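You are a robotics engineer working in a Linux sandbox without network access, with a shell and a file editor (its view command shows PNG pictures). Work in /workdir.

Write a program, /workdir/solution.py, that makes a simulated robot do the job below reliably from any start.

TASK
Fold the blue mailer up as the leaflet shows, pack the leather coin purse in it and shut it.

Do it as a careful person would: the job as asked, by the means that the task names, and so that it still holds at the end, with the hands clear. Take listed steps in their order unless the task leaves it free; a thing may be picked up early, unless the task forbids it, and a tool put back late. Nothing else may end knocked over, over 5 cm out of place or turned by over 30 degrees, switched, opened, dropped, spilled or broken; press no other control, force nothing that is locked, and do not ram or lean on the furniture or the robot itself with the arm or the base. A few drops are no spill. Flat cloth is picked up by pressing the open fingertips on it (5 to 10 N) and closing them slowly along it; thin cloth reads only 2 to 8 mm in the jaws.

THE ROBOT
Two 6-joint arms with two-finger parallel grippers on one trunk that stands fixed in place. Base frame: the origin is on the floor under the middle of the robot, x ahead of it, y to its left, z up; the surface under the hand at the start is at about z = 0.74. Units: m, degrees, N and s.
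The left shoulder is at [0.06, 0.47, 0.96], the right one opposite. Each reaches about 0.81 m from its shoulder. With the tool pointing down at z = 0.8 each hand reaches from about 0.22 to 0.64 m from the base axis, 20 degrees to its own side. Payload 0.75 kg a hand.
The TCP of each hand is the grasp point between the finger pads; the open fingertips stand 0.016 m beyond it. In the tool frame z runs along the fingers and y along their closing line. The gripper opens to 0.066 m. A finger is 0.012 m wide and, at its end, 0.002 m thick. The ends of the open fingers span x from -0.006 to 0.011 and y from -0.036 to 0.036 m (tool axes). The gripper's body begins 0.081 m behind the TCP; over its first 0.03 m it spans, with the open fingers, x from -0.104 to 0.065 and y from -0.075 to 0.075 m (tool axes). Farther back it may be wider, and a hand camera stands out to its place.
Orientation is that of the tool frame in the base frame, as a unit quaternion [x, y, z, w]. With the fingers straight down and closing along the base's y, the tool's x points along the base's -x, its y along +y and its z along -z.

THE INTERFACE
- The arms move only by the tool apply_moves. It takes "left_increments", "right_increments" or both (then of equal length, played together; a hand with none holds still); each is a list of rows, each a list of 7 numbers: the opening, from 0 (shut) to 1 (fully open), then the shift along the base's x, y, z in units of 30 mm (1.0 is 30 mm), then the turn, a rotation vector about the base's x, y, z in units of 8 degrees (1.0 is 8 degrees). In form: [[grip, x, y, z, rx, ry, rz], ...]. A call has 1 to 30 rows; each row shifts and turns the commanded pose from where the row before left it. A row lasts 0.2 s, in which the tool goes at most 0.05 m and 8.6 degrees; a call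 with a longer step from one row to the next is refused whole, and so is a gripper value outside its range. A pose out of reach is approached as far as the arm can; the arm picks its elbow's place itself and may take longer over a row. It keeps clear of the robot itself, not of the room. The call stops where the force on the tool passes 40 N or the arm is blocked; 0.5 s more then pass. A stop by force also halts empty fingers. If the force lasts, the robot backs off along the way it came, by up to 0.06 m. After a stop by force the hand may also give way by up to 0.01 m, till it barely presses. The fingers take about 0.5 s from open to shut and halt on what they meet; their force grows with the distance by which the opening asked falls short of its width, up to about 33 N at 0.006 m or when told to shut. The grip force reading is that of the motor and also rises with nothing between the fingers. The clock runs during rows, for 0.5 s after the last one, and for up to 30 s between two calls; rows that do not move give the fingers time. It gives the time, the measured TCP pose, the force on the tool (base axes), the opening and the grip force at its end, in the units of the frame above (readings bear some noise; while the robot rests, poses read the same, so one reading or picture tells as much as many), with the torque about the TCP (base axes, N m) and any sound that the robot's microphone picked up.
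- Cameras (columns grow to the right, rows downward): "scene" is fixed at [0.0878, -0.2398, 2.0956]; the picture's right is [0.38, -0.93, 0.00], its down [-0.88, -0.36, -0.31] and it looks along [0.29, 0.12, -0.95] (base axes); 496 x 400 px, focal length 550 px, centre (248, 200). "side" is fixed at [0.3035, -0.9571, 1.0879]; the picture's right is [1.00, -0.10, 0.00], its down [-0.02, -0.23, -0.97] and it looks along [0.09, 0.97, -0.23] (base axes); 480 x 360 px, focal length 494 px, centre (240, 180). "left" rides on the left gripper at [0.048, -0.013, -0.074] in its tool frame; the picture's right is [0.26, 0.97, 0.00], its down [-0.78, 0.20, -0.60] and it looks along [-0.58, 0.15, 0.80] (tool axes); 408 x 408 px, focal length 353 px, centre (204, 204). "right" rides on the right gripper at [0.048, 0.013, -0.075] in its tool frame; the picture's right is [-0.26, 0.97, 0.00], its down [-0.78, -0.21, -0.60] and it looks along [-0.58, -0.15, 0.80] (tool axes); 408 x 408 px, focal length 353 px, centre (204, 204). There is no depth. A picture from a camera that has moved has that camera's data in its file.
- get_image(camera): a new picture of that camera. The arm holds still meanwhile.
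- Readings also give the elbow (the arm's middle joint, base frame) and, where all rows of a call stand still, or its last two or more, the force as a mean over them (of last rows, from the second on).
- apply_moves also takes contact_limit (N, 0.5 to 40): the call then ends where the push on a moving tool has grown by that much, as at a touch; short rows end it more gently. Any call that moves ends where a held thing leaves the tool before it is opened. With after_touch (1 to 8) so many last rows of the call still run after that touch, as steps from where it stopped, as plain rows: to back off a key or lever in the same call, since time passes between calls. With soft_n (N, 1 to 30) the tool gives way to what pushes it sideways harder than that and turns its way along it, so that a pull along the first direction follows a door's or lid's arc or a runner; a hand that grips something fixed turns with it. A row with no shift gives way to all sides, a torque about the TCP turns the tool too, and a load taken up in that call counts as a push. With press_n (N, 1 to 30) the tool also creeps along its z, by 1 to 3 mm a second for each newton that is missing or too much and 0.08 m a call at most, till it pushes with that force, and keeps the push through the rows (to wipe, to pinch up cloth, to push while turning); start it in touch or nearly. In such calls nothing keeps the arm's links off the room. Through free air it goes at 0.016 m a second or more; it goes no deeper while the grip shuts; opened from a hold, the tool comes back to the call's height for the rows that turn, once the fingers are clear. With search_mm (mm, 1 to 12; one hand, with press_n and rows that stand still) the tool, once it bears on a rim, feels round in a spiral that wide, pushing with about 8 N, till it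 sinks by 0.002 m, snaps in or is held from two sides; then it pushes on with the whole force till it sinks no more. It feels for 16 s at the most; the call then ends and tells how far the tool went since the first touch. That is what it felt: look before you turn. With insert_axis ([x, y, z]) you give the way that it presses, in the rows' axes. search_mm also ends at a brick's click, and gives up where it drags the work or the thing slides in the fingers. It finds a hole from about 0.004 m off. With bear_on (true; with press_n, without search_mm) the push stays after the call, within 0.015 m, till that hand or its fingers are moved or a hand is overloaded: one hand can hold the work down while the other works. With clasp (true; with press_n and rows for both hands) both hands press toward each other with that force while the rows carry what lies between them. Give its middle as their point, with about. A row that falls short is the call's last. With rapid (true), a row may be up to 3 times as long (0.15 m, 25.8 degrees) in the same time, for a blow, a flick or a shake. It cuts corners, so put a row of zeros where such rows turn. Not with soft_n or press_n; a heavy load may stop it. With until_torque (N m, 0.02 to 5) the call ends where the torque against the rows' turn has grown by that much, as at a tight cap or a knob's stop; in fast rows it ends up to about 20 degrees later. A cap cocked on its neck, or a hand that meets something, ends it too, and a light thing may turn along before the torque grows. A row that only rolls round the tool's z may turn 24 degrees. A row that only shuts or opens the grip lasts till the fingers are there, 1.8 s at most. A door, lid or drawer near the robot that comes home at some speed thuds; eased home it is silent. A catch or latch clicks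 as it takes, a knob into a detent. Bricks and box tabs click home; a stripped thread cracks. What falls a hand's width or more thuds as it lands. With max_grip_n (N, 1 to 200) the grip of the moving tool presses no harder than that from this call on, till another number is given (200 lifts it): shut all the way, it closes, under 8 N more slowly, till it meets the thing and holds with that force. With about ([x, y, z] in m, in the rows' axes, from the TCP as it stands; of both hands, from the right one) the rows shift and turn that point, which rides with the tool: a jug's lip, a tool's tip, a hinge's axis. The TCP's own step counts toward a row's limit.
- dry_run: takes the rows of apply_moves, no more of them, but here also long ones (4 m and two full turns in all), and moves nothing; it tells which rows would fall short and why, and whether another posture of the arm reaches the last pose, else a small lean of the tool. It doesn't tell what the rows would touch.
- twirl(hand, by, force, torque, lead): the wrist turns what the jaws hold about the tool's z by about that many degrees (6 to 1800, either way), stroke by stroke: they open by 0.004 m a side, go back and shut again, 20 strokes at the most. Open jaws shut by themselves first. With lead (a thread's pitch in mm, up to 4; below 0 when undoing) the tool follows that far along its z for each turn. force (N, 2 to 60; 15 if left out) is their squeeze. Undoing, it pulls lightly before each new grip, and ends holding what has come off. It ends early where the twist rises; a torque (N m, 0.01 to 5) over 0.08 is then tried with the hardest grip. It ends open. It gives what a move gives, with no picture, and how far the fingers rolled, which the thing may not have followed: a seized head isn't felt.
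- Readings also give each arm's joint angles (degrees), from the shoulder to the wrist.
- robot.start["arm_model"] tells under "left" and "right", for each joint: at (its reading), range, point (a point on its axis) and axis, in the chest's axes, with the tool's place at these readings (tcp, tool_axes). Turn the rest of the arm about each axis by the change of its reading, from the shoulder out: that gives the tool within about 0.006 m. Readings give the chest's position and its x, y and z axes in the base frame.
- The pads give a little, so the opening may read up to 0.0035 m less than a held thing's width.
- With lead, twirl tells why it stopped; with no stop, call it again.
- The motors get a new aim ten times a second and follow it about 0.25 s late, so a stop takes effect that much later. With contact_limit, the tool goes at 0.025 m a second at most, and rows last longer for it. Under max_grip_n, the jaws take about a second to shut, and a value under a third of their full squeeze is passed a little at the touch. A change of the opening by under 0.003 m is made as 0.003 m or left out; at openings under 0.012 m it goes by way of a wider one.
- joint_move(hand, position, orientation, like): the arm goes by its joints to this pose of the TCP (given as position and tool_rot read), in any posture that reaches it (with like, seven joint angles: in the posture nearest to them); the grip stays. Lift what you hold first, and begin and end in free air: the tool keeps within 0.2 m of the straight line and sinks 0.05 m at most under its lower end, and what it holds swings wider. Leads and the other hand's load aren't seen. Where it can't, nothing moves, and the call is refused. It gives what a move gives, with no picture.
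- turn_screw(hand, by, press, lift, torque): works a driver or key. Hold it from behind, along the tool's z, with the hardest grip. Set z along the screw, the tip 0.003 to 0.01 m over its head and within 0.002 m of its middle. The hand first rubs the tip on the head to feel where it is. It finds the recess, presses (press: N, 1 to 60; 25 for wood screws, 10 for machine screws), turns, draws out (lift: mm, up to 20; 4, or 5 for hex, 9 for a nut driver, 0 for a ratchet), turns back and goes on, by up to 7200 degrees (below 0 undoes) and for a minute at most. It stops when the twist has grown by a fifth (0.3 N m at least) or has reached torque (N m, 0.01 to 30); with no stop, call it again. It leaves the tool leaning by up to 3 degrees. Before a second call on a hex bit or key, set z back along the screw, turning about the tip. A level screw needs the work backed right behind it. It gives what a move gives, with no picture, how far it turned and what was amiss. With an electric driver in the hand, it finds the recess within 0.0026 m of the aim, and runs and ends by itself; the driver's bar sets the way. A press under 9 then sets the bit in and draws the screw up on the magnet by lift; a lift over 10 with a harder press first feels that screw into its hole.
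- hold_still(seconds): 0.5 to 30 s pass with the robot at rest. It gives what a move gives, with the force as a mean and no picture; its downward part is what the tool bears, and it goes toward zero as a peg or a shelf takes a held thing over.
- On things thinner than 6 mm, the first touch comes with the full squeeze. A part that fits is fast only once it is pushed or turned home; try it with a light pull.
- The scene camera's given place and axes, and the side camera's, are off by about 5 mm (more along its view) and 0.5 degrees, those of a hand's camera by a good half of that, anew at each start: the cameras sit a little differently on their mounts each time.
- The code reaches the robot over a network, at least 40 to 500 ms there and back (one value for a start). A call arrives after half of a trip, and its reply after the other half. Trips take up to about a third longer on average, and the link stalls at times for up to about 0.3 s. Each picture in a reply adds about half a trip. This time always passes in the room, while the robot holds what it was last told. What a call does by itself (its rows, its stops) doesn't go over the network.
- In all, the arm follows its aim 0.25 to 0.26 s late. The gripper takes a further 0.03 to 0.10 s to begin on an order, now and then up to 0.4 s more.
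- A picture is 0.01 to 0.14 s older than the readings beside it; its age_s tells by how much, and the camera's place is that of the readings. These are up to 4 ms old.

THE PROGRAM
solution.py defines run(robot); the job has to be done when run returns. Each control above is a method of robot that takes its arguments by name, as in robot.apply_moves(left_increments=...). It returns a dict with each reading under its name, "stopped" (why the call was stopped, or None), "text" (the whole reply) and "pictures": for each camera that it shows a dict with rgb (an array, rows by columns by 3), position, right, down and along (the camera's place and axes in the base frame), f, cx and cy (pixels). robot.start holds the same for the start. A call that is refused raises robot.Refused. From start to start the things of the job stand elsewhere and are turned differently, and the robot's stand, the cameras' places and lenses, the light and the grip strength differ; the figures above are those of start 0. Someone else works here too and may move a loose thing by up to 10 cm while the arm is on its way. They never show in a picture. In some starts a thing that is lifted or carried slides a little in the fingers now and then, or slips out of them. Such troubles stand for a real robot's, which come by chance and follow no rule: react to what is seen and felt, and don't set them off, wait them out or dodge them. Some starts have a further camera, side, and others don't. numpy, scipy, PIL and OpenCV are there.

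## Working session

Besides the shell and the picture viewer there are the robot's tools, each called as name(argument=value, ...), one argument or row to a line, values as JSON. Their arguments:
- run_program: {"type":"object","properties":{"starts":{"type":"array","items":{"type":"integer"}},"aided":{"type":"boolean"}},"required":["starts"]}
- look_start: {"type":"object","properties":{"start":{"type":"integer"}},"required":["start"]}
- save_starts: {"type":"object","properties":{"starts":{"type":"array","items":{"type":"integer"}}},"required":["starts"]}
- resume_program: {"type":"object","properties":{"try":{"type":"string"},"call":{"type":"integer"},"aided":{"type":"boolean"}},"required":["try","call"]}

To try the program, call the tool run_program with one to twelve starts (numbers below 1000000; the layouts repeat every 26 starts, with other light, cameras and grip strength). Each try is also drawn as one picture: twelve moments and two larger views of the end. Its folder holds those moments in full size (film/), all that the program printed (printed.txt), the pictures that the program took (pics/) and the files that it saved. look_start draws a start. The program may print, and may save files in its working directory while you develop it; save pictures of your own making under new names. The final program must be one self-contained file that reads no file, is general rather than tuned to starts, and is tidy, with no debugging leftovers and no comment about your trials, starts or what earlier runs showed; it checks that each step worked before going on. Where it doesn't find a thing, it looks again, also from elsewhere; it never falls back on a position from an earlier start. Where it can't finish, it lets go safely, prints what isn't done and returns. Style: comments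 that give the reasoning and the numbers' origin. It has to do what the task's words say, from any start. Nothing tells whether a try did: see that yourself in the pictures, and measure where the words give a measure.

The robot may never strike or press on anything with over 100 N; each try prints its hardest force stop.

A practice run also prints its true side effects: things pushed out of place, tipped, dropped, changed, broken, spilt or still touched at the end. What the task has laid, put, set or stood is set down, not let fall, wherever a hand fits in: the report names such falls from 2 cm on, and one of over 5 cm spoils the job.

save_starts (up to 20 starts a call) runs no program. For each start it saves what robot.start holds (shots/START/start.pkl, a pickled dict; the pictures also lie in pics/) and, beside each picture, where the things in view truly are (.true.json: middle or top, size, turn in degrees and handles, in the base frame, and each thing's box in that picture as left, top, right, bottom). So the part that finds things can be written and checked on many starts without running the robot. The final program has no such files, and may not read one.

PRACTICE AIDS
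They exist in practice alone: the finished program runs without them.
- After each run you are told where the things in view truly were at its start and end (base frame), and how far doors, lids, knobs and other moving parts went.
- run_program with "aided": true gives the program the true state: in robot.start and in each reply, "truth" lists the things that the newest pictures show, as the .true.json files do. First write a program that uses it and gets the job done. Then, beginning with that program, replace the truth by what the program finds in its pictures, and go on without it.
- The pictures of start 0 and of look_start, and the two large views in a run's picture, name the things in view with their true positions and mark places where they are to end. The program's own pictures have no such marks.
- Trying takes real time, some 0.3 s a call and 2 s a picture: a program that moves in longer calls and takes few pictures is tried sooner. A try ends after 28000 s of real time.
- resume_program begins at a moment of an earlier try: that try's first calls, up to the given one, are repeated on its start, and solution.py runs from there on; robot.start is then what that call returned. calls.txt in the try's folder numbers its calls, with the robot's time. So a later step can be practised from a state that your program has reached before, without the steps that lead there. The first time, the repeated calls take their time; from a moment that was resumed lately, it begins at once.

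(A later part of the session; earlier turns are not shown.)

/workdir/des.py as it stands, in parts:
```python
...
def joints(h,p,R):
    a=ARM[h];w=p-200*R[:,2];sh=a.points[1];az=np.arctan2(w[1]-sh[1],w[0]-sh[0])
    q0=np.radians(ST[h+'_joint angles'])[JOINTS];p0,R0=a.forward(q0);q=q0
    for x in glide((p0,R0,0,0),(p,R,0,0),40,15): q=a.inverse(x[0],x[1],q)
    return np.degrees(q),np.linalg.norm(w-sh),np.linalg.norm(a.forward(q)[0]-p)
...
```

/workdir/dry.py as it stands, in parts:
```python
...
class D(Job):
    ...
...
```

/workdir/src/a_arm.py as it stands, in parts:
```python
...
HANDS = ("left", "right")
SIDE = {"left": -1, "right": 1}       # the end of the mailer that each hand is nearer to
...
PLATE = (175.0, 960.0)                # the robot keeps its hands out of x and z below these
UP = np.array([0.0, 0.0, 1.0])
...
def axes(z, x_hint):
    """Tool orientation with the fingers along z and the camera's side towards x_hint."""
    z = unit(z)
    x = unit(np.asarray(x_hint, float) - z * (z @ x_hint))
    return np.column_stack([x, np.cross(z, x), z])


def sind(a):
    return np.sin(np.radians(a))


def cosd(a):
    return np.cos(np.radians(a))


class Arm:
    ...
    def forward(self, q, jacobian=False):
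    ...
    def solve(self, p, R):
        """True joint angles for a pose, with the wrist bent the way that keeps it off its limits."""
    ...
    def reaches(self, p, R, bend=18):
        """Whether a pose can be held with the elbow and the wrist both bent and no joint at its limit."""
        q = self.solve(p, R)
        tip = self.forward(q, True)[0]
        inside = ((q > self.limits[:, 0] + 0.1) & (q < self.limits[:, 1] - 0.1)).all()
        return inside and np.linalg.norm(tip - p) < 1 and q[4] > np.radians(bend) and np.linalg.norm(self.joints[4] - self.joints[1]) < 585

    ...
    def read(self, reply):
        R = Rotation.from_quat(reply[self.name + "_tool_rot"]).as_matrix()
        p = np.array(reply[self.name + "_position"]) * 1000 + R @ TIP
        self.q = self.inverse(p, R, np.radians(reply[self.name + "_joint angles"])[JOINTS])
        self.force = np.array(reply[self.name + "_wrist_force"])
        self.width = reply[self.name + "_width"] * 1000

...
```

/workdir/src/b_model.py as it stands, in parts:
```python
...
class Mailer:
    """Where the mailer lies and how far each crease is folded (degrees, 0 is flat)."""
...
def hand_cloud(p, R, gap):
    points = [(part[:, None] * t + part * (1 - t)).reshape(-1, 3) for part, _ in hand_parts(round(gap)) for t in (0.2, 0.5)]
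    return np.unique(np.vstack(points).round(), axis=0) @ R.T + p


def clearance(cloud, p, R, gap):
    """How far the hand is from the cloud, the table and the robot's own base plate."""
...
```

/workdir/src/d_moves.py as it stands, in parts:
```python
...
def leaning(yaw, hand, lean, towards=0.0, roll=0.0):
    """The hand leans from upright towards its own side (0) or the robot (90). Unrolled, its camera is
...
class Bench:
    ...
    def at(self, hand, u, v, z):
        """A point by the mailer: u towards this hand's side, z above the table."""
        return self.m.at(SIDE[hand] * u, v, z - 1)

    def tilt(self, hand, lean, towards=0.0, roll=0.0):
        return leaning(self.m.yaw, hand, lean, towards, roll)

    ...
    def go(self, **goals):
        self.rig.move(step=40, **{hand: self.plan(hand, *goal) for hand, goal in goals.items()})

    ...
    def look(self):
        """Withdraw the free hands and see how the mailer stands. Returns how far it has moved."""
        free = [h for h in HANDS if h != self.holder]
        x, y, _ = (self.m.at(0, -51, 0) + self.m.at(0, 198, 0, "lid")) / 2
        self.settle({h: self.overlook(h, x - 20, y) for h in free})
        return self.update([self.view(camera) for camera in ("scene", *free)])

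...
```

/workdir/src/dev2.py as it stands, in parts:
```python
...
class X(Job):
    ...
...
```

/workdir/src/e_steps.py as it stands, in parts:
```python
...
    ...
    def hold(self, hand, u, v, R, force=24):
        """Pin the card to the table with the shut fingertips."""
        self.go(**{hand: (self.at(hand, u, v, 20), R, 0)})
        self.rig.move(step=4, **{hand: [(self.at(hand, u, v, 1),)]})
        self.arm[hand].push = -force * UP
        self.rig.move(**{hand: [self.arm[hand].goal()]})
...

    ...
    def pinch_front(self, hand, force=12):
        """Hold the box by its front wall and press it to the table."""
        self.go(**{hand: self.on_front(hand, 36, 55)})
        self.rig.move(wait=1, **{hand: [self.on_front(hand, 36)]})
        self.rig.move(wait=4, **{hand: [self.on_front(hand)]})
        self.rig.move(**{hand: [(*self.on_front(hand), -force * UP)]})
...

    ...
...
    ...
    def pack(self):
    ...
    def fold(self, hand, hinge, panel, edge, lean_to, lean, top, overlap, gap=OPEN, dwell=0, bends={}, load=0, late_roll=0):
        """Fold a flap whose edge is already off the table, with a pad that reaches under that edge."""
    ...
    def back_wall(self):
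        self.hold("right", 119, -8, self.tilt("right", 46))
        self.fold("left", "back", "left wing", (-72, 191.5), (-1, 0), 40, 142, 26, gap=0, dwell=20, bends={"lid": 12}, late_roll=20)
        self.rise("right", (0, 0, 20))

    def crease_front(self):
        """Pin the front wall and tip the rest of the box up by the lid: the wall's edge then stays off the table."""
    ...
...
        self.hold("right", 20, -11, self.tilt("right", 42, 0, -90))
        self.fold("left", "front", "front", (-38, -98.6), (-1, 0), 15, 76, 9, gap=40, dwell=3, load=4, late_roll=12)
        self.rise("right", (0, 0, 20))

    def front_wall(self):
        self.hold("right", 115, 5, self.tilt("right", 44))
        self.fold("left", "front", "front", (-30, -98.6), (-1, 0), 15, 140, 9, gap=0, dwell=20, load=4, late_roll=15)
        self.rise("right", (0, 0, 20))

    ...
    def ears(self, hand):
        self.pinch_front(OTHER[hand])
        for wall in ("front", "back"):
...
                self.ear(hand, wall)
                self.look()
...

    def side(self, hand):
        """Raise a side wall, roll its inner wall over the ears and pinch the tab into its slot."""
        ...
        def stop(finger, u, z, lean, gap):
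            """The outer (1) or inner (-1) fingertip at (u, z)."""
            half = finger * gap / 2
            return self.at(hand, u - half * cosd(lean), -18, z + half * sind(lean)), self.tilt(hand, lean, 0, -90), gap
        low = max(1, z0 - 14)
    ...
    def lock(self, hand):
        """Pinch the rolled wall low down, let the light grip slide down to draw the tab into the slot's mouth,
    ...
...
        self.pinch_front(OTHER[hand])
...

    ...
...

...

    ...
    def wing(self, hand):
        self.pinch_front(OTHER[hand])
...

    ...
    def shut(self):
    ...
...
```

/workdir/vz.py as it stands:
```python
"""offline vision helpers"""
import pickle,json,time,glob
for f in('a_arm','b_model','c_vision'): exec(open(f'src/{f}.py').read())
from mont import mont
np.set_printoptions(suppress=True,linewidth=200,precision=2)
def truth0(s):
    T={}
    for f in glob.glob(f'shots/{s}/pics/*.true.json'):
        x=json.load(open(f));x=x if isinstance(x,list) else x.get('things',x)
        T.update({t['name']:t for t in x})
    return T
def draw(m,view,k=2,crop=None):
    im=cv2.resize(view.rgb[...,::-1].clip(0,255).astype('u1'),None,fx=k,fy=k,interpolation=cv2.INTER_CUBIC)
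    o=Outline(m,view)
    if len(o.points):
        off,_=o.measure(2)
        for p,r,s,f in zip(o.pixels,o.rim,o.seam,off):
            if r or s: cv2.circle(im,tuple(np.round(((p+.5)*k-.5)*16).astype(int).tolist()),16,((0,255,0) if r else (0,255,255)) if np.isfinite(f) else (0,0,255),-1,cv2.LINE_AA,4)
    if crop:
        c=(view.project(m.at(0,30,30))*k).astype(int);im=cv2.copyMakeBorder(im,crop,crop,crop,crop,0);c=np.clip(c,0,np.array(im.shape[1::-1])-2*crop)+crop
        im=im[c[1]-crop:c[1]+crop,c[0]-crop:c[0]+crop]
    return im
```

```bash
# ---------------------------------------------------------------- the job
PARK = np.array([500.0, -340.0])     # where the purse waits: beyond the blank, well within the right arm's reach


def rest_angle(most):
    """Card springs back: held at an angle for some seconds, a crease keeps about 0.62 of what is over 13 degrees."""
    return 0.62 * (most - 13)


class Job(Bench):
    # -------- holding and moving the mailer
    def held_by(self, hand):
        """Taking hold shifts the mailer by a few mm; if it is much more, the hand has missed."""
        self.holder = hand
        self.note("hold", hand)
        if self.look() > 14:
            raise Failed("the mailer moved as it was taken hold of")

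    def hold(self, hand, u, v, R, force=24):
        """Pin the card to the table with the shut fingertips."""
        self.go(**{hand: (self.at(hand, u, v, 20), R, 0)})
        self.rig.move(step=4, **{hand: [(self.at(hand, u, v, 1),)]})
        self.arm[hand].push = -force * UP
        self.rig.move(**{hand: [self.arm[hand].goal()]})
        self.held_by(hand)

    def on_front(self, hand, gap=0, back=0.0):
        R = self.tilt(hand, 46)
        return self.at(hand, 31, -51.2, 29) - back * R[:, 2], R, gap

    def pinch_front(self, hand, force=12):
        """Hold the box by its front wall and press it to the table."""
        self.go(**{hand: self.on_front(hand, 36, 55)})
        self.rig.move(wait=1, **{hand: [self.on_front(hand, 36)]})
        self.rig.move(wait=4, **{hand: [self.on_front(hand)]})
        self.rig.move(**{hand: [(*self.on_front(hand), -force * UP)]})
        self.held_by(hand)

    def release_front(self):
        hand, self.holder = self.holder, None
        p, R = self.arm[hand].goal()
        self.rig.move(wait=3, **{hand: [(p, R, 0, np.zeros(3)), (p, R, 36)]})
        self.rig.move(**{hand: [(p - 55 * R[:, 2],)]})

    def bring(self, x, y):
        """Square the mailer up to the robot at a place where both arms can work on it."""
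        for attempt in range(4):
            if np.hypot(self.m.x - x, self.m.y - y) < 20 and abs(self.m.yaw + 90) < 6:
                return
            start = np.array([self.m.x, self.m.y, self.m.yaw])
            way = [Mailer(*pose) for pose in np.linspace(start, (x, y, -90), 6)]
            if all(self.m.fold[h + " outer"] < 12 for h in HANDS):
                self.slide(way)
            else:
                self.tow(way)
            self.m.x, self.m.y, self.m.yaw = x, y, -90
            self.look()
        raise Failed("the mailer would not be moved")

    def slide(self, way):
        """Drag the blank with a fingertip of each hand on it, as far apart as both can reach."""
        spots = [(155, -15), (110, 10), (60, 0)] + [(100, 160), (50, 130)] * (self.m.fold["back"] < 3)
        paths = {}
        for hand, arm in self.arm.items():
            for (u, v), lean in product(spots, (8, 22, 36)):
                path = [(m.at(SIDE[hand] * u, v, 0), leaning(m.yaw, hand, lean, 0, 90)) for m in way]
                if all(arm.reaches(p, R) and clearance(self.leaflet, p + 30 * UP, R, 0) > 20 for p, R in path):
                    paths[hand] = path
                    break
            else:
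                raise Failed(f"the {hand} hand does not reach the blank")
        self.go(**{h: (path[0][0] + 60 * UP, path[0][1], 0) for h, path in paths.items()})
        self.rig.move(**{h: [(path[0][0] + 11 * UP,)] for h, path in paths.items()})
        self.rig.move(step=3, **{h: path[:1] for h, path in paths.items()})
        for hand, path in paths.items():
            self.arm[hand].push = -7 * UP + 3.5 * unit(path[-1][0] - path[0][0])
        self.rig.move(step=10, **paths)
        for hand, arm in self.arm.items():
            self.note("slid", hand)
            arm.push = np.zeros(3)
        self.rig.move(**{h: [arm.goal(), (arm.goal()[0] + 60 * UP,)] for h, arm in self.arm.items()})

    def tow(self, way):
        hand = "left" if self.m.y > 0 else "right"
        self.pinch_front(hand, 0)
        self.rig.move(step=10, **{hand: [(m.at(SIDE[hand] * 31, -51.2, 28), leaning(m.yaw, hand, 46)) for m in way[1:]]})
        self.release_front()

    # -------- the purse
    def draw_purse(self):
        """Draw a purse that lies too far for an upright hand nearer, with a fingertip on its top."""
        arm, top = self.arm["right"], np.array([*self.purse[:2], TABLE + 22])
        back = unit((arm.points[0] - top) * (1, 1, 0))
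        def leant(lean):
            return axes(-sind(lean) * back - cosd(lean) * UP, -back)
        lean = next((a for a in range(15, 61, 5) if arm.reaches(top + 40 * UP, leant(a), 10)), None)
        if lean is None:
            raise Failed("the purse is out of reach")
        self.go(right=(top + 40 * UP, leant(lean), 0))
        self.rig.move(step=5, right=[(top,), (top, None, 0, -6 * UP)])
        self.rig.move(step=8, right=[(top + 75 * back, leant(lean - 12), 0, 3 * back - 6 * UP)])
        self.note("drawn", "right")
        self.rise("right", (0, 0, 0), (0, 0, 40))

    def take_purse(self):
        """Grip the purse across its width. Returns the fingertips' pose."""
        rig, arm = self.rig, self.arm["right"]
        self.find_purse()
        for attempt in range(6):
            x, y, yaw = self.purse
            p, yaw = np.array([x, y, TABLE + 10]), yaw % 180 - 180
            R = axes(-UP, (cosd(yaw), sind(yaw), 0))
            if not arm.reaches(p + 50 * UP, R):
                self.draw_purse()
                self.find_purse()
                continue
            self.go(right=(p + 50 * UP, R, OPEN))
            seen = self.spot_purse("right", p, 25)
            if seen is None or np.abs((seen[:2] - (x, y)) @ R[:2, :2] / (12, 5)).max() > 1 or abs(sind(seen[2] - yaw)) > 0.15:
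                self.find_purse()
                continue
            rig.move(step=10, right=[(p,)])
            rig.move(wait=5, right=[(p, R, 44)])
            self.note("purse", "right")
            rig.slipped = False
            if self.has_purse():
                return p, R
            rig.move(wait=2, right=[(p, R, OPEN)])
            rig.move(right=[(p + 60 * UP,)])
            self.find_purse()
        raise Failed("the purse could not be gripped")

    def has_purse(self):
        """It is 50 mm wide; empty jaws would close to the 44 mm that they are told."""
        return not self.rig.slipped and 45.5 < self.arm["right"].width < 56

    def park_purse(self):
        p, R = self.take_purse()
        down, R = np.array([*PARK, p[2]]), axes(-UP, (0, -1, 0))
        self.rig.move(right=[(p + 7 * UP,), (down + 7 * UP, R), (down,)])
        self.rig.move(wait=2, right=[(down, R, OPEN)])
        self.rig.move(right=[(down + 60 * UP,)])
        self.purse = np.array([*PARK, -90])

    def pack(self):
        rig = self.rig
        p, _ = self.take_purse()
        R = turn(np.radians(3) * self.m.frame()[0][:, 0]) @ self.tilt("right", 0)
        def stop(u, v, z, gap=44):
            return self.at("right", u, v, z), R, gap
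        # The purse travels low and is lifted only beside the box, to 14 mm over its walls.
        rig.move(right=[(p + 8 * UP,), stop(185, -15, 18)])
        if not self.has_purse():
            raise Failed("the purse slipped")
        rig.move(right=[stop(165, -15, 73), stop(0, -15, 73)])
        self.note("over", "right")
        rig.move(step=8, right=[stop(0, -8, 60), stop(0, 2, 35), stop(0, 2, 13)])
        self.note("in", "right")
        rig.move(wait=3, right=[stop(0, 2, 13, 55)])
        rig.move(step=8, right=[stop(0, 2, 35, 55), stop(0, -12, 70, 55), stop(60, -20, 100, 55)])
        self.note("out", "right")
        self.purse = np.array([self.m.x, self.m.y, self.m.yaw])

    def packed(self):
        """The floor is 158 by 98 mm and the purse 104 by 50: with its middle this near, it lies on the floor."""
        for camera in ("scene", "right"):
            seen = self.spot_purse(camera, (self.m.x, self.m.y), 90)
            if seen is not None:
                u, v = (seen[:2] - (self.m.x, self.m.y)) @ self.m.frame()[0][:2, :2]
                return abs(u) < 28 and abs(v) < 22 and abs(sind(seen[2] - self.m.yaw)) < 0.45
        return False

    # -------- front and back walls
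'''+part("scoop","fold")+part("peel","scoop")+part("fold","on_lid")+part("on_lid","pinch_lid")+'''    def lift_lid(self):
        """Get the far end of the blank off the table, by the left wing."""
        self.hold("right", -40, -20, self.tilt("right", 42))
        for attempt in range(5):
            if self.m.at(-80, 191, -1, "left wing")[2] < TABLE + 7:
                self.peel("left", "back", "left wing", (-88, 188.9), (0.315, -0.949), (-1, 0), 30, 24, {"lid": 13})
            else:
                self.fold("left", "back", "left wing", (-83, 191.5), (-1, 0), 40, 70, 12, dwell=3, bends={"lid": 16})
            self.look()
            if self.m.fold["back"] + self.m.fold["lid"] > 25:
                break
        self.rise("right", (0, 0, 30))

    def back_wall(self):
        self.hold("right", 119, -8, self.tilt("right", 46))
        self.fold("left", "back", "left wing", (-72, 191.5), (-1, 0), 40, 142, 26, gap=0, dwell=20, bends={"lid": 12}, late_roll=20)
        self.rise("right", (0, 0, 20))

    def crease_front(self):
        """Pin the front wall and tip the rest of the box up by the lid: the wall's edge then stays off the table."""
        rig = self.rig
        self.hold("right", 18, -76, self.tilt("right", 42, 0, -90))
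        self.loose |= {"front", "back", "lid"}
        self.go(left=self.on_lid(gap=40, back=70))
        rig.move(wait=1, left=[self.on_lid(gap=40)])
        rig.move(wait=4, left=[self.on_lid()])
        self.note("pinched", "left")
        lid = self.m.fold["lid"]
        if lid > 4:
            rig.move(wait=8, left=[self.on_lid({"lid": -0.7 * lid - 14})])
            self.note("straight", "left")
            self.m.fold["lid"] = 0
            rig.move(left=[self.on_lid()])
        p, R, _ = self.on_lid()
        pivot, axis = self.m.at(0, -51.2, 0), self.m.frame()[0][:, 0]
        def stop(angle):
            tip = turn(np.radians(angle) * axis)
            return pivot + tip @ (p - pivot), tip @ R
        rig.move(step=10, wait=10, left=[stop(a) for a in np.linspace(4, 40, 10)])
        self.note("tipped", "left")
        rig.move(step=10, left=[stop(a) for a in np.linspace(35, 18, 4)])
        self.rise("right", (0, 0, 25), (60, 0, 20))
        rig.move(step=10, left=[stop(a) for a in np.linspace(15, 0, 4)])
        rig.move(wait=3, left=[self.on_lid(gap=40)])
        rig.move(left=[self.on_lid(gap=40, back=70)])
        self.m.fold["front"] = rest_angle(40)

    def lift_front(self):
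        self.hold("right", 20, -11, self.tilt("right", 42, 0, -90))
        self.fold("left", "front", "front", (-38, -98.6), (-1, 0), 15, 76, 9, gap=40, dwell=3, load=4, late_roll=12)
        self.rise("right", (0, 0, 20))

    def front_wall(self):
        self.hold("right", 115, 5, self.tilt("right", 44))
        self.fold("left", "front", "front", (-30, -98.6), (-1, 0), 15, 140, 9, gap=0, dwell=20, load=4, late_roll=15)
        self.rise("right", (0, 0, 20))

    # -------- ears and side walls
'''+part("ear","on_front")+'''    def ears(self, hand):
        self.pinch_front(OTHER[hand])
        for wall in ("front", "back"):
            if self.m.fold[f"{hand} {wall} ear"] < 76:
                self.ear(hand, wall)
                self.look()
        self.release_front()

'''+part("side","lock")+part("lock","on_tuck")+'''    def side_wall(self, hand):
        self.pinch_front(OTHER[hand])
        self.side(hand)
        self.clicked[hand] = self.lock(hand)
        self.release_front()

    # -------- the lid
    def on_tuck(self, hand, lid, tuck, gap=0, back=0.0):
        s, folds = SIDE[hand], {"lid": lid, "tuck": tuck}
        frame = self.m.frame("tuck", folds)[0]
        R = axes(frame @ (-s * cosd(15), -sind(15), 0), frame[:, 1])
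        return self.m.at(s * 54, 222, 0, "tuck", folds) - back * R[:, 2], R, gap

    def bend_by_tuck(self, hand, gap, bent, rest):
        """Take the tuck flap by its end, hold the lid and the flap at the angles bent, and let go at rest."""
        rig = self.rig
        self.pinch_front(OTHER[hand])
        start = self.m.fold["lid"], self.m.fold["tuck"]
        self.loose |= {"lid", "tuck"}
        self.go(**{hand: self.on_tuck(hand, *start, gap, 50)})
        rig.move(wait=1, **{hand: [self.on_tuck(hand, *start, gap)]})
        rig.move(wait=4, **{hand: [self.on_tuck(hand, *start)]})
        self.note("gripped", hand)
        rig.move(step=10, **{hand: [self.on_tuck(hand, *angles) for angles in np.linspace(start, bent, 19)[1:]]})
        rig.robot.hold_still(seconds=15)
        self.note("bent", hand)
        rig.move(step=10, **{hand: [self.on_tuck(hand, *angles) for angles in np.linspace(bent, rest, 9)]})
        rig.move(wait=3, **{hand: [self.on_tuck(hand, *rest, 20)]})
        rig.move(**{hand: [self.on_tuck(hand, *rest, 20, 55)]})
        self.m.fold["lid"], self.m.fold["tuck"] = rest
        self.release_front()

    def crease_tuck(self):
        self.bend_by_tuck("right", 36, (0, 130), (0, 70))

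    def open_lid(self):
        tuck = self.m.fold["tuck"]
        self.bend_by_tuck("right", 22, (-62, tuck), (-30, tuck))

'''+part("sweep","wing")+'''    def wing(self, hand):
        self.pinch_front(OTHER[hand])
        self.sweep(hand, hand + " wing", (29, 27, 42), (139, 156), (62, 72), (0, 12, 8, 2), 160)
        self.release_front()

'''+part("hold_rim","shut")+old[old.index("    def shut("):]+'''        self.m.fold.update(lid=90, tuck=90)
        self.rise("left", (10, 0, 25))

    # -------- the order of the work
    def steps(self):
        """(what it achieves, whether that is so, how to do it, where the mailer has to lie for it)."""
        def folded(least, *hinges):
            return lambda: all(self.m.fold[hinge] >= least for hinge in hinges)
        def locked(hand):
            return lambda: self.clicked[hand] and self.m.fold[hand + " outer"] > 82
        near, far = self.places
        return [
            ("the purse out of the way", lambda: self.find_purse()[1] < -300, self.park_purse, None),
            ("the lid off the table", lambda: self.m.fold["back"] + self.m.fold["lid"] > 25, self.lift_lid, near),
            ("the back wall up", folded(72, "back"), self.back_wall, near),
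            ("the front wall creased", folded(9, "front"), self.crease_front, far),
            ("the front wall half up", folded(28, "front"), self.lift_front, far),
            ("the front wall up", folded(72, "front"), self.front_wall, far),
            *[(f"the {h} ears in", folded(76, h + " front ear", h + " back ear"), partial(self.ears, h), far) for h in HANDS],
            *[(f"the {h} wall rolled and locked", locked(h), partial(self.side_wall, h), far) for h in HANDS],
            ("the tuck flap folded", folded(58, "tuck"), self.crease_tuck, far),
            *[(f"the {h} wing folded", folded(83, h + " wing"), partial(self.wing, h), far) for h in HANDS[::-1]],
            ("the lid wide open", lambda: self.m.fold["back"] + self.m.fold["lid"] < 68, self.open_lid, far),
            ("the purse packed", self.packed, self.pack, far),
            ("the lid shut", folded(85, "lid"), self.shut, far),
        ]

    def prepare(self):
        self.survey()
        # The table is known to reach as near as the blank lay. The flat blank has to be near for the left
        # hand to get behind its wing, short of the leaflet; the box farther off, clear of the robot's plate.
        edge = self.m.cloud()[:, 0].min()
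        leaflet = self.leaflet[np.abs(self.leaflet[:, 1] - 40) < 130, 0].min(initial=np.inf)
        self.places = (max(min(320, leaflet - 255), edge + 60), 40), (max(400, edge + 85), 0)
        self.clicked = dict.fromkeys(HANDS, False)

    def achieve(self, name, done, action, place):
        for attempt in range(4):
            if done():
                return
            try:
                if place:
                    self.bring(*place)
                action()
            except (Failed, self.rig.robot.Refused) as mishap:
                print(f"While getting {name}: {mishap}")
                self.note("MISHAP %s" % mishap)
                self.back_off()
            self.look()
        if not done():
            raise Failed(f"four attempts did not get {name}")
'''
# expectations
new=new.replace('''        self.go(**{hand: (outside + 25 * UP, R, OPEN)})
''','''        self.loose |= {hinge, panel, *bends}
        self.go(**{hand: (outside + 25 * UP, R, OPEN)})
''')
new=new.replace('''        self.rise(hand, (0, 0, 25))
''','''        self.rise(hand, (0, 0, 25))
        m.fold[hinge] += 4
''')
new=new.replace('''        self.go(**{hand: (beside + 15 * unit(beside - under), R, gap)})
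''','''        self.loose |= {hinge, panel, *bends}
        self.go(**{hand: (beside + 15 * unit(beside - under), R, gap)})
''')
new=new.replace("back = max(rest, 0.62 * (top - 13))","back = max(rest, rest_angle(top))")
new=new.replace('''        rig.move(**{hand: [(p - (overlap + 25) * R[:, 2],)]})
''','''        rig.move(**{hand: [(p - (overlap + 25) * R[:, 2],)]})
        m.fold[hinge] = back
''')
new=new.replace('''        first, R, gap = stop(rest, 18 * cosd(min(rest, 60)))
''','''        first, R, gap = stop(rest, 18 * cosd(min(rest, 60)))
        self.loose |= {panel, wall}
''')
new=new.replace('''        rig.move(**{hand: [(p - 30 * R[:, 2],)]})
        self.note("rest")
''','''        rig.move(**{hand: [(p - 30 * R[:, 2],)]})
        m.fold[panel] = 90
''')
new=new.replace('''        self.pinch_front(OTHER[hand])
        for attempt in range(4):
            self.look()
            edge = self.m.at(s * 185.5, -18, -1, inner)
            self.note("edge %.0f" % (edge[2] - TABLE))
            if edge[2] > TABLE + 6:
                break
            self.peel(hand, outer, inner, (s * 185.5, -18), (-s, 0), (0, 1), 0, 22, {top: 22, inner: 22})
''','''        for attempt in range(4):
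            edge = self.m.at(s * 185.5, -18, -1, inner)
            self.note("edge %.0f" % (edge[2] - TABLE))
            if edge[2] > TABLE + 6:
                break
            self.peel(hand, outer, inner, (s * 185.5, -18), (-s, 0), (0, 1), 0, 22, {top: 22, inner: 22})
            self.look()
        else:
            raise Failed("the side flap stays on the table")
        self.loose |= {outer, top, inner}
''')
new=new.replace('''        self.note("off", hand)
        return''','''        self.note("off", hand)
        self.m.fold.update({f"{hand} {name}": 90 for name in ("outer", "top", "inner")})
        return''')
# no swing in the sweep
new=new.replace("give, top, swing=0):","give, top):").replace("def stop(angle, off=0.0, swung=0.0):","def stop(angle, off=0.0):").replace("m.fold[wall] + swung + ","m.fold[wall] + ")
a=new.index("        back = 0.6 * (swing + 13)");b=new.index("        p, R = self.arm[hand].goal()",a)
new=new[:a]+'''        rig.robot.hold_still(seconds=12)
        self.note("squeezed", hand)
        rig.move(**{hand: [stop(a) for a in (135, 120, 105, 90, 87)] + [stop(85, 12)]})
'''+new[b:]
new=new.replace('''        self.note("rim", "left")
''','''        self.held_by("left")
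''')
new=new.replace('''    def shut(self):
        m, rig = self.m, self.rig
''','''    def shut(self):
        self.hold_rim()
        self.loose |= {"lid", "tuck"}
        m, rig = self.m, self.rig
''')
open('/workdir/src/e_steps.py','w').write(new)
s=open('/workdir/src/a_arm.py').read()
open('/workdir/src/a_arm.py','w').write(s.replace("import lru_cache","import lru_cache, partial"))
E
mv src/d_steps.py bak/d_steps_old.py
cat > src/dev2.py <<'E'
RESCUE = True
class X(Job):
    """job with logging; the truth only checks (and, with RESCUE, repairs) what the pictures gave"""
    def __init__(s, robot):
        s.sp = Spy(robot); Job.__init__(s, s.sp); s.sp.rig = s.rig; s.tm = None; s.aided = 'truth' in robot.start; s.lf = open('looks.pkl', 'wb'); s.k = 0
        if s.sp.state:
            st = s.sp.state
            for h in HANDS: s.arm[h].__dict__.update(st['arm'][h])
            s.__dict__.update(st['job']); s.m = Mailer(0, 0, 0); s.m.__dict__.update(st['m']); s.rig.clicks = st['clicks']
    def view(s, c):
        v = Job.view(s, c); v.cam = c; v.n = s.sp.n; v.place0 = v.place.copy(); return v
    def update(s, views):
        import time
        before, loose, t = s.m.copy(), sorted(s.loose), time.process_time()
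        if s.aided: s.tm = s.sp.mailer(s.tm)
        pickle.dump(dict(views=[(v.cam, v.n, v.place0) for v in views], before=before.__dict__, loose=loose, truth=s.tm and s.tm.__dict__, fresh=s.sp.fresh, holder=s.holder), s.lf); s.lf.flush()
        d = Job.update(s, views); m, tm = s.m, s.tm
        ab = lambda n: ''.join(w[0] for w in n.split()).upper() if ' ' in n else n
        if not s.aided:
            s.sp.say('look %.0f %.0f %.1f' % (m.x, m.y, m.yaw), ' '.join(f'{ab(n)}={a:.0f}' for n, a in m.fold.items() if abs(a) > 2.5)); return d
        e = np.array([m.x - tm.x, m.y - tm.y, m.yaw - tm.yaw]); bad = {n: m.fold[n] - tm.fold[n] for n in m.fold if abs(m.fold[n] - tm.fold[n]) > 3}
        s.sp.say('look', e, ' '.join(f'{ab(n)}{a:+.0f}' for n, a in bad.items()), '|', s.sp.angles(), '%.1fs' % (time.process_time() - t))
        if RESCUE and (np.hypot(*e[:2]) > 8 or max(map(abs, bad.values()), default=0) > 8):
            s.sp.say('RESCUE'); m.fold.update({n: tm.fold[n] for n in bad})
            if np.hypot(*e[:2]) > 8: m.x, m.y, m.yaw = tm.x, tm.y, tm.yaw
        return d
    def save(s):
        job = {k: v for k, v in s.__dict__.items() if k in ('loose', 'purse', 'leaflet', 'holder', 'scene_correction', 'places', 'clicked', 'k')}
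        pickle.dump(dict(start=s.sp.start, truth=s.sp.truth, arm={h: s.arm[h].__dict__ for h in HANDS}, m=s.m.__dict__, job=job, clicks=s.rig.clicks), open(f'state{s.sp.n}.pkl', 'wb'))
    def note(s, tag, h=None):
        txt = ''
        if h:
            a = s.arm[h]; B = s.m.frame()[0]
            txt = f"{h[0]} at {B.T @ (a.pose()[0] - s.m.at(0, 0, -1))} err {B.T @ (a.pose()[0] - a.goal()[0])} F {np.round(B.T @ a.force)} w{a.width:.1f}"
        if s.aided and h:
            m = s.sp.mailer(s.tm); txt += ' ' + s.sp.angles() + ' | %.0f %.0f %.1f ' % (m.x, m.y, m.yaw) + str(s.sp.truth['base'].get('tilt') or '')
        s.sp.say(tag, txt)

UNTIL = 99
def run(robot):
    j = X(robot)
    try:
        if not j.sp.state:
            j.prepare()
            j.sp.say('places', j.places, *[np.r_[np.degrees(a.offset), a.mount[:3]] for a in j.arm.values()])
            j.look()
        steps = j.steps()
        while j.k < min(UNTIL, len(steps)):
            j.save(); j.sp.say('=====', j.k, steps[j.k][0], 't=%.0f' % j.rig.reply['time_s'])
            j.achieve(*steps[j.k]); j.k += 1
        j.save(); j.sp.say('===== END', 't=%.0f' % j.rig.reply['time_s'])
    except (Failed, robot.Refused) as e:
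        j.sp.say('FAILED', e); j.rig.picture('scene')
E
cat > go.sh <<'E'
cat src/a_arm.py src/b_model.py src/c_vision.py src/d_moves.py src/e_steps.py src/dev.py src/dev2.py > solution.py
for a in "$@"; do echo "$a" >> solution.py; done
python3 -m py_compile solution.py
E
sh go.sh
cat > dry.py <<'E'
"""design-time dry run: executes Job steps on a fake rig"""
import pickle
exec(open('vz.py').read());exec(open('src/d_moves.py').read());exec(open('src/e_steps.py').read())
class FakeRobot:
    Refused=ZeroDivisionError
    def __init__(s,st): s.start=st
    def hold_still(s,**k): pass
class FakeRig(Rig):
    def __init__(s,st): super().__init__(FakeRobot(st));s.log=[]
    def jump(s,h,*a): s.arm[h].exact=True
    def move(s,step=20.,wait=0,grip=None,**stops):
        paths={h:s.path(h,v,step) for h,v in stops.items()}
        for k in range(max(map(len,paths.values()))):
            for h,p in paths.items():
                a=s.arm[h];t=p[min(k,len(p)-1)];a.row(*t);a.q=a.aim.copy();a.width=48
            s.log.append({h:(*s.arm[h].goal(),s.arm[h].gap,np.degrees(s.arm[h].aim),h in paths) for h in HANDS})
class D(Job):
    def __init__(s,n):
        st=pickle.load(open(f'shots/{n}/start.pkl','rb'));Job.__init__(s,FakeRobot(st));s.rig=FakeRig(st);s.arm=s.rig.arm;T=truth0(n)
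        b,p=T['blue mailer'],T['leather coin purse'];s.m=Mailer(*np.array(b['centre'][:2])*1000,b['yaw']);s.purse=np.r_[np.array(p['centre'][:2])*1000,p['yaw']]
        s.leaflet=leaflet_foot(View(st['pictures']['scene'],np.eye(4)))
    def view(s,c): return None
    def update(s,v): return 0
    def survey(s): s.aside()
    def spot_purse(s,*a): return s.purse
    def draw_purse(s): Job.draw_purse(s);s.purse=s.purse+75*np.r_[unit(np.array([60,-470])-s.purse[:2]),0];print('(drawn)',end='')
    def note(s,*a): pass
    def report(s,tag):
        L=s.rig.log;s.rig.log=[];txt=''
        if not L: return ''
        leaf=np.vstack([s.leaflet+(0.72*z,0,z) for z in range(0,260,8)])
        hh=min(clearance(hand_cloud(*r['left'][:3]),r['right'][0]+0,*r['right'][1:3]) if 0 else hhc(r) for r in L[::3])
        if hh<15: txt+=f' hh{hh:.0f}'
        for h in HANDS:
            M=[r[h] for r in L if r[h][4]]
            if not M: continue
            Q=np.array([r[3] for r in M]);w=0
            for q in Q[::2]: s.arm[h].forward(np.radians(q),True);w=max(w,np.linalg.norm(s.arm[h].joints[4]-s.arm[h].joints[1]))
            lc=min(part_room(leaf,*r[:3]) for r in M[::2]);pl=min(np.maximum(c[:,0]-PLATE[0],c[:,2]-PLATE[1]).min() for c in (hand_cloud(*r[:3]) for r in M[::3]))
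            if Q[:,4].min()<15: txt+=f' {h[0]}q5 {Q[:,4].min():.0f}'
            if abs(Q[:,[3,5]]).max()>170: txt+=f' {h[0]}q46 {abs(Q[:,[3,5]]).max():.0f}'
            if w>583: txt+=f' {h[0]}w{w:.0f}'
            if lc<15: txt+=f' {h[0]}leaf{lc:.0f}'
            if pl<5: txt+=f' {h[0]}plate{pl:.0f}'
        return f' [{tag}:{txt}]' if txt else ''
def part_room(cloud,p,R,gap):
    local=(cloud-p)@R
    return min((local@f[:,:3].T+f[:,3]).max(1).min() for _,f in hand_parts(round(gap)))
def hhc(r): return part_room(hand_cloud(*r['left'][:3]),*r['right'][:3])
E
cat > t5.py <<'E'
exec(open('dry.py').read())
import sys
for n in map(int,sys.argv[1:]):
    j=D(n);j.prepare();out=f'{n} {np.round(j.places).ravel()}'+j.report('aside')
    try:
        for h in HANDS:
            V=j.viewpoints(h,10);out+=f' v{len(V)}'
            for p in V: j.go(**{h:p})
            j.aside()
        out+=j.report('cal');j.look()
        j.park_purse();out+=j.report('park');j.look()
        j.bring(*j.places[0]);out+=j.report('slide')
        j.lift_lid();out+=j.report('lift');j.look()
        j.back_wall();out+=j.report('back');j.look();j.bring(*j.places[1]);out+=j.report('slide2')
    except Failed as e: out+=' FAILED '+str(e)
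    print(out,flush=True)
E
time (python3 t5.py $(seq 0 12) > v/a.txt 2>&1 & python3 t5.py $(seq 13 25) > v/b.txt 2>&1; wait); cat v/a.txt v/b.txt
```

```text
0 [320  40 400   0] v10 v10
1 [320  40 400   0] v10 v10
2 [305.  40. 400.   0.] v10 v10
3 [392.  40. 417.   0.] v10 v10 [cal: rw585] FAILED the purse is out of reach
4 [320  40 400   0] v10 v10
5 [320  40 400   0] v10 v10
6 [320  40 400   0] v10 v10
7 [320  40 400   0] v10 v10 [cal: lw584]
8 [245.  40. 400.   0.] v10 v10 [slide: lleaf12] [lift: rq5 14 rplate-25] [back: lplate-26 rplate-17] FAILED the left hand does not reach the blank
9 [340.  40. 400.   0.] v10 v10
10 [320  40 400   0] v10 v10 [cal: lw583]
11 [320  40 400   0] v10 v10
12 [348.  40. 400.   0.] v10 v10 FAILED the right hand does not reach the blank
13 [356.  40. 400.   0.] v10 v10 [cal: rw584]
14 [339.  40. 400.   0.] v10 v10
15 [320  40 400   0] v10 v10
16 [320  40 400   0] v10 v10 [cal: rw585]
17 [320  40 400   0] v10 v10
18 [320  40 400   0] v10 v10 FAILED the purse is out of reach
19 [320  40 400   0] v10 v10
20 [339.  40. 400.   0.] v10 v10
21 [341.  40. 400.   0.] v10 v10
22 [320  40 400   0] v10 v10
23 [320  40 400   0] v10 v10
24 [295.  40. 400.   0.] v10 v10
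25 [320  40 400   0] v10 v10 [cal: rw583]
real	1m56.140s
user	3m47.622s
sys	0m0.429s
```

```bash
cd /workdir && python3 - <<'E'
s=open('src/e_steps.py').read()
s=s.replace("return axes(-sind(lean) * back - cosd(lean) * UP, -back)","return axes(-sind(lean) * back - cosd(lean) * UP, back)")
s=s.replace('''    def hold(self, hand, u, v, R, force=24):
        """Pin the card to the table with the shut fingertips."""
''','''    def hold(self, hand, u, v, lean, roll=0, force=24):
        """Pin the card to the table with the shut fingertips. Near the robot's plate the hand leans away from it."""
        for towards in (0, -10, -20, -30):
            R = self.tilt(hand, lean, towards, roll)
            if hand_cloud(self.at(hand, u, v, 1), R, 0)[:, 0].min() > PLATE[0] + 3:
                break
''')
s=s.replace('self.tilt("right", 42))\n        for attempt','42)\n        for attempt').replace('119, -8, self.tilt("right", 46))','119, -8, 46)').replace('18, -76, self.tilt("right", 42, 0, -90))','18, -76, 42, -90)').replace('20, -11, self.tilt("right", 42, 0, -90))','20, -11, 42, -90)').replace('115, 5, self.tilt("right", 44))','115, 5, 44)')
s=s.replace("near, far = self.places","near, middle, far = self.places").replace("self.back_wall, near)","self.back_wall, middle)")
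s=s.replace('''        leaflet = self.leaflet[np.abs(self.leaflet[:, 1] - 40) < 130, 0].min(initial=np.inf)
        self.places = (max(min(320, leaflet - 255), edge + 60), 40), (max(400, edge + 85), 0)
''','''        leaflet = self.leaflet[np.abs(self.leaflet[:, 1] - 40) < 75, 0].min(initial=np.inf)
        near = max(min(320, leaflet - 253), edge + 60)
        self.places = (near, 40), (max(near, 305), 40), (max(400, edge + 85), 0)
''')
open('src/e_steps.py','w').write(s)
s=open('t5.py').read()
s=s.replace("j.back_wall();","j.bring(*j.places[1]);j.back_wall();").replace("j.look();j.bring(*j.places[1]);out+=j.report('slide2')","j.look();j.bring(*j.places[2]);out+=j.report('slide2')").replace("for h in HANDS:","for h in ():")
open('t5.py','w').write(s)
E
cat > t6.py <<'E'
exec(open('dry.py').read())
j=D(12);print(j.m.x,j.m.y,j.m.yaw);a=j.arm['right']
for u,v in ((155,-15),(110,10),(100,160)):
  for lean in(8,22,36,50):
    for m in (j.m,Mailer(348,40,-90)):
        p,R=m.at(u,v,0),leaning(m.yaw,'right',lean,0,90);q=a.solve(p,R);a.forward(q,True);print(u,lean,p.round(),np.degrees(q).round(),round(np.linalg.norm(a.joints[4]-a.joints[1])),end=' | ')
    print()
E
python3 t6.py; python3 t5.py 3 8 18
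```

```text
422.0 101.0 -62.0
155 8 [482. -43. 741.] [42. 69. 31.  8. 78. 13.] 597 | 155 8 [ 333. -115.  741.] [ 49.  35. 101.   9.  38.  43.] 428 | 
155 22 [482. -43. 741.] [38. 66. 40. 23. 71.  3.] 586 | 155 22 [ 333. -115.  741.] [ 45.  32. 111.  38.  26.  12.] 391 | 
155 36 [482. -43. 741.] [33. 67. 44. 38. 70. -9.] 582 | 155 36 [ 333. -115.  741.] [ 39.  33. 118.  82.  27. -35.] 362 | 
155 50 [482. -43. 741.] [ 29.  71.  43.  53.  74. -18.] 583 | 155 50 [ 333. -115.  741.] [ 34.  38. 122. 106.  41. -64.] 346 | 
110 8 [482.   9. 741.] [46. 78. 14.  7. 85. 17.] 606 | 110 8 [358. -70. 741.] [51. 42. 87.  7. 45. 46.] 478 | 
110 22 [482.   9. 741.] [41. 75. 23. 21. 78. 10.] 603 | 110 22 [358. -70. 741.] [46. 38. 98. 30. 31. 22.] 440 | 
110 36 [482.   9. 741.] [37. 91. -6. 35. 88. 10.] 599 | 110 36 [358. -70. 741.] [ 42.  38. 106.  70.  28. -20.] 410 | 
110 50 [482.   9. 741.] [34. 87. 10. 50. 81. -2.] 606 | 110 50 [358. -70. 741.] [ 38.  42. 111. 101.  38. -53.] 392 | 
100 8 [610.  88. 741.] [43. 81.  8.  6. 89. 16.] 606 | 100 8 [508. -60. 741.] [40. 67. 36.  6. 72. 38.] 591 | 
100 22 [610.  88. 741.] [40. 79. 13. 17. 82. 12.] 606 | 100 22 [508. -60. 741.] [36. 59. 56. 22. 54. 25.] 560 | 
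100 36 [610.  88. 741.] [36. 78. 19. 30. 78.  6.] 605 | 100 36 [508. -60. 741.] [32. 56. 67. 44. 46.  3.] 536 | 
100 50 [610.  88. 741.] [33. 77. 26. 43. 75. -3.] 601 | 100 50 [508. -60. 741.] [ 28.  57.  73.  69.  46. -21.] 521 | 
(drawn)(drawn)3 [392.  40. 392.  40. 417.   0.] [lift: lw605] [back: lw606]
8 [257.  40. 305.  40. 400.   0.] [lift: lleaf15] [back: lleaf-4]
(drawn)18 [320  40 320  40 400   0]
```

```bash
cd /workdir && python3 - <<'E'
s=open('src/e_steps.py').read()
s=s.replace('''            for (u, v), lean in product(spots, (8, 22, 36)):
                path = [(m.at(SIDE[hand] * u, v, 0), leaning(m.yaw, hand, lean, 0, 90)) for m in way]''','''            for (u, v), lean in product(spots, ((8, 0), (22, 0), (36, 0), (36, 25), (45, 70))):
                path = [(m.at(SIDE[hand] * u, v, 0), leaning(m.yaw, hand, *lean, 90)) for m in way]''')
s=s.replace('''        near = max(min(320, leaflet - 253), edge + 60)
        self.places = (near, 40), (max(near, 305), 40), (max(400, edge + 85), 0)
''','''        x = max(min(320, leaflet - 253), edge + 35)
        y = 40 + max(0, x - 330)
        self.places = (x, y), (max(x, 285), y), (max(400, edge + 85), 0)
''')
open('src/e_steps.py','w').write(s)
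s=open('t5.py').read()
s=s.replace("    except Failed","""        j.crease_front();out+=j.report('crease');j.look();j.lift_front();out+=j.report('lf');j.look();j.front_wall();out+=j.report('fw');j.look()
        for h in HANDS: j.ears(h);out+=j.report('ears'+h[0]);j.look()
        for h in HANDS: j.m.fold[h+' outer']=6;j.side_wall(h);out+=j.report('side'+h[0]);j.look()
        j.m.fold.update(back=90,front=90);j.crease_tuck();out+=j.report('tuck');j.look()
        for h in HANDS: j.wing(h);out+=j.report('wing'+h[0]);j.look()
        j.open_lid();out+=j.report('open');j.look();j.pack();out+=j.report('pack');j.look();j.shut();out+=j.report('shut')
    except Failed""")
open('t5.py','w').write(s)
E
python3 t5.py 3 8 2 > v/a.txt 2>&1 & python3 t5.py 12 13 24 >v/b.txt 2>&1; wait; cat v/a.txt v/b.txt
```

```text
(drawn)(drawn)3 [367.  77. 367.  77. 417.   0.] [pack: rw589]
8 [257.  40. 285.  40. 400.   0.] [lift: lleaf15] [back: lleaf6] [earsl: lleaf-13] [sidel: lq46 170] [wingl: lleaf13]
2 [307.  40. 307.  40. 400.   0.] [sider: rq46 170]
12 [323.  40. 323.  40. 400.   0.] FAILED the right hand does not reach the blank
13 [331.  41. 331.  41. 400.   0.] [sidel: lq46 170] [sider: rq46 170]
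24 [302.  40. 302.  40. 400.   0.] [earsr: rleaf2] [sidel: lq46 170] [sider: rq46 170] [open: rleaf0]
```

```bash
cd /workdir && python3 - <<'E'
s=open('src/e_steps.py').read()
s=s.replace('''        leaflet = self.leaflet[np.abs(self.leaflet[:, 1] - 40) < 75, 0].min(initial=np.inf)
        x = max(min(320, leaflet - 253), edge + 35)
''','''        def leaflet(y, width):
            return self.leaflet[np.abs(self.leaflet[:, 1] - y) < width, 0].min(initial=np.inf)
        x = max(min(320, leaflet(40, 75) - 253), edge + 35)
''').replace("(max(400, edge + 85), 0)","(max(min(400, leaflet(0, 240) - 145), edge + 75), 0)")
open('src/e_steps.py','w').write(s)
E
cat > t6.py <<'E'
exec(open('dry.py').read())
j=D(12);print(j.m.x,j.m.y,j.m.yaw);a=j.arm['right']
for lean in((22,0),(36,0),(36,25),(45,70)):
    for pose in np.linspace((j.m.x,j.m.y,j.m.yaw),(323,40,-90),6):
        m=Mailer(*pose);p,R=m.at(155,-15,0),leaning(m.yaw,'right',*lean,90);q=a.solve(p,R);a.forward(q,True);print(np.degrees(q[4]).round(),round(np.linalg.norm(a.joints[4]-a.joints[1])),round(clearance(j.leaflet,p+30*UP,R,0)),end=' | ')
    print()
E
python3 t5.py 8 > v/a.txt 2>&1 & python3 t6.py; python3 t5.py 24 >v/b.txt 2>&1; wait; cat v/a.txt v/b.txt
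```

```text
422.0 101.0 -62.0
71.0 586 24 | 57.0 541 24 | 47.0 497 24 | 38.0 454 24 | 30.0 412 24 | 23.0 374 24 | 
70.0 582 24 | 57.0 532 24 | 47.0 482 24 | 38.0 434 24 | 31.0 387 24 | 26.0 344 24 | 
45.0 529 24 | 35.0 481 24 | 26.0 435 24 | 20.0 391 24 | 16.0 350 24 | 16.0 313 24 | 
6.0 453 24 | 12.0 417 24 | 18.0 385 24 | 25.0 358 24 | 30.0 337 -9 | 35.0 323 -47 | 
8 [257.  40. 285.  40. 355.   0.] [lift: lleaf15] [back: lleaf6] [crease: rplate5] [lf: lplate-30] [fw: lplate-33] [earsl: lleaf11 lplate3] [sidel: lq46 171] [sider: rq46 171] [shut: rq46 171]
24 [302.  40. 302.  40. 385.   0.] [lf: lplate3] [fw: lplate-3] [earsr: rleaf10] [sidel: lq46 170] [sider: rq46 170] [open: rleaf8]
```

```bash
cd /workdir && python3 - <<'E'
s=open('src/e_steps.py').read()
s=s.replace("self.places = (x, y), (max(x, 285), y), (max(min(400, leaflet(0, 240) - 145), edge + 75), 0)","self.places = (x, y), (max(x, 285), y), (max(400, edge + 85), 0), (max(min(400, leaflet(0, 240) - 145), edge + 85), 0)")
s=s.replace("near, middle, far = self.places","near, middle, front, far = self.places")
for n in ('crease_front','lift_front','front_wall'): s=s.replace(f"self.{n}, far)",f"self.{n}, front)")
s=s.replace("((8, 0), (22, 0), (36, 0), (36, 25), (45, 70))","((8, 0), (22, 0), (36, 0), (36, 20))").replace("arm.reaches(p, R) and clearance(self.leaflet","arm.reaches(p, R, 15) and clearance(self.leaflet")
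open('src/e_steps.py','w').write(s)
s=open('src/a_arm.py').read()
s=s.replace("+ 0.1) & (q < self.limits[:, 1] - 0.1)","+ 0.05) & (q < self.limits[:, 1] - 0.05)")
open('src/a_arm.py','w').write(s)
s=open('t5.py').read()
s=s.replace("        for h in HANDS: j.ears","        j.bring(*j.places[3]);out+=j.report('slide3')\n        for h in HANDS: j.ears")
open('t5.py','w').write(s)
E
cat > t6.py <<'E'
exec(open('dry.py').read())
j=D(20);j.prepare();j.m=Mailer(400,0,-90);j.m.fold.update({'back':84,'front':84,'left outer':6});j.look();j.pinch_front('right');j.rig.log=[]
def note(tag,h=None):
    Q=np.array([r['left'][3] for r in j.rig.log]);j.rig.log=[]
    if len(Q): print(tag,Q[:,3:].min(0).round(),Q[:,3:].max(0).round())
j.note=note;j.side('left');j.lock('left')
E
python3 t5.py 8 > v/a.txt 2>&1 & python3 t6.py; python3 t5.py 12 >v/b.txt 2>&1; wait; cat v/a.txt v/b.txt
```

```text
under [   9.   31. -170.] [ 32.  57. -70.]
up [  19.   32. -168.] [  31.   44. -145.]
behind [  14.   38. -162.] [  24.   51. -146.]
over [  25.   33. -169.] [  41.   37. -162.]
down [  23.   35. -159.] [  32.   38. -151.]
down [   8.   41. -146.] [  19.   49. -135.]
down [   2.   52. -133.] [   4.   56. -130.]
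low [  -0.   57. -130.] [   1.   58. -129.]
pinched [  -0.   57. -130.] [  -0.   57. -130.]
light [  -0.   57. -130.] [  -0.   57. -130.]
slid [  -0.   56. -130.] [  -0.   57. -130.]
open [  -0.   56. -130.] [  -0.   56. -130.]
over [  -0.   58. -130.] [  -0.   63. -130.]
pressed [  -0.   61. -130.] [  -0.   63. -130.]
off [  -0.   63. -130.] [  -0.   65. -130.]
8 [257.  40. 285.  40. 400.   0. 355.   0.] [lift: lleaf15] [back: lleaf6] [earsl: lleaf11] [sidel: lq46 171] [sider: rq46 171] [shut: rq46 171]
12 [323.  40. 323.  40. 400.   0. 400.   0.] [sider: rq46 170]
```

```bash
cd /workdir && sed -i 's/self.tilt(hand, lean, 0, -90), gap/self.tilt(hand, lean, 0, -84), gap/' src/e_steps.py && sh go.sh
```

```text
(no output)
```

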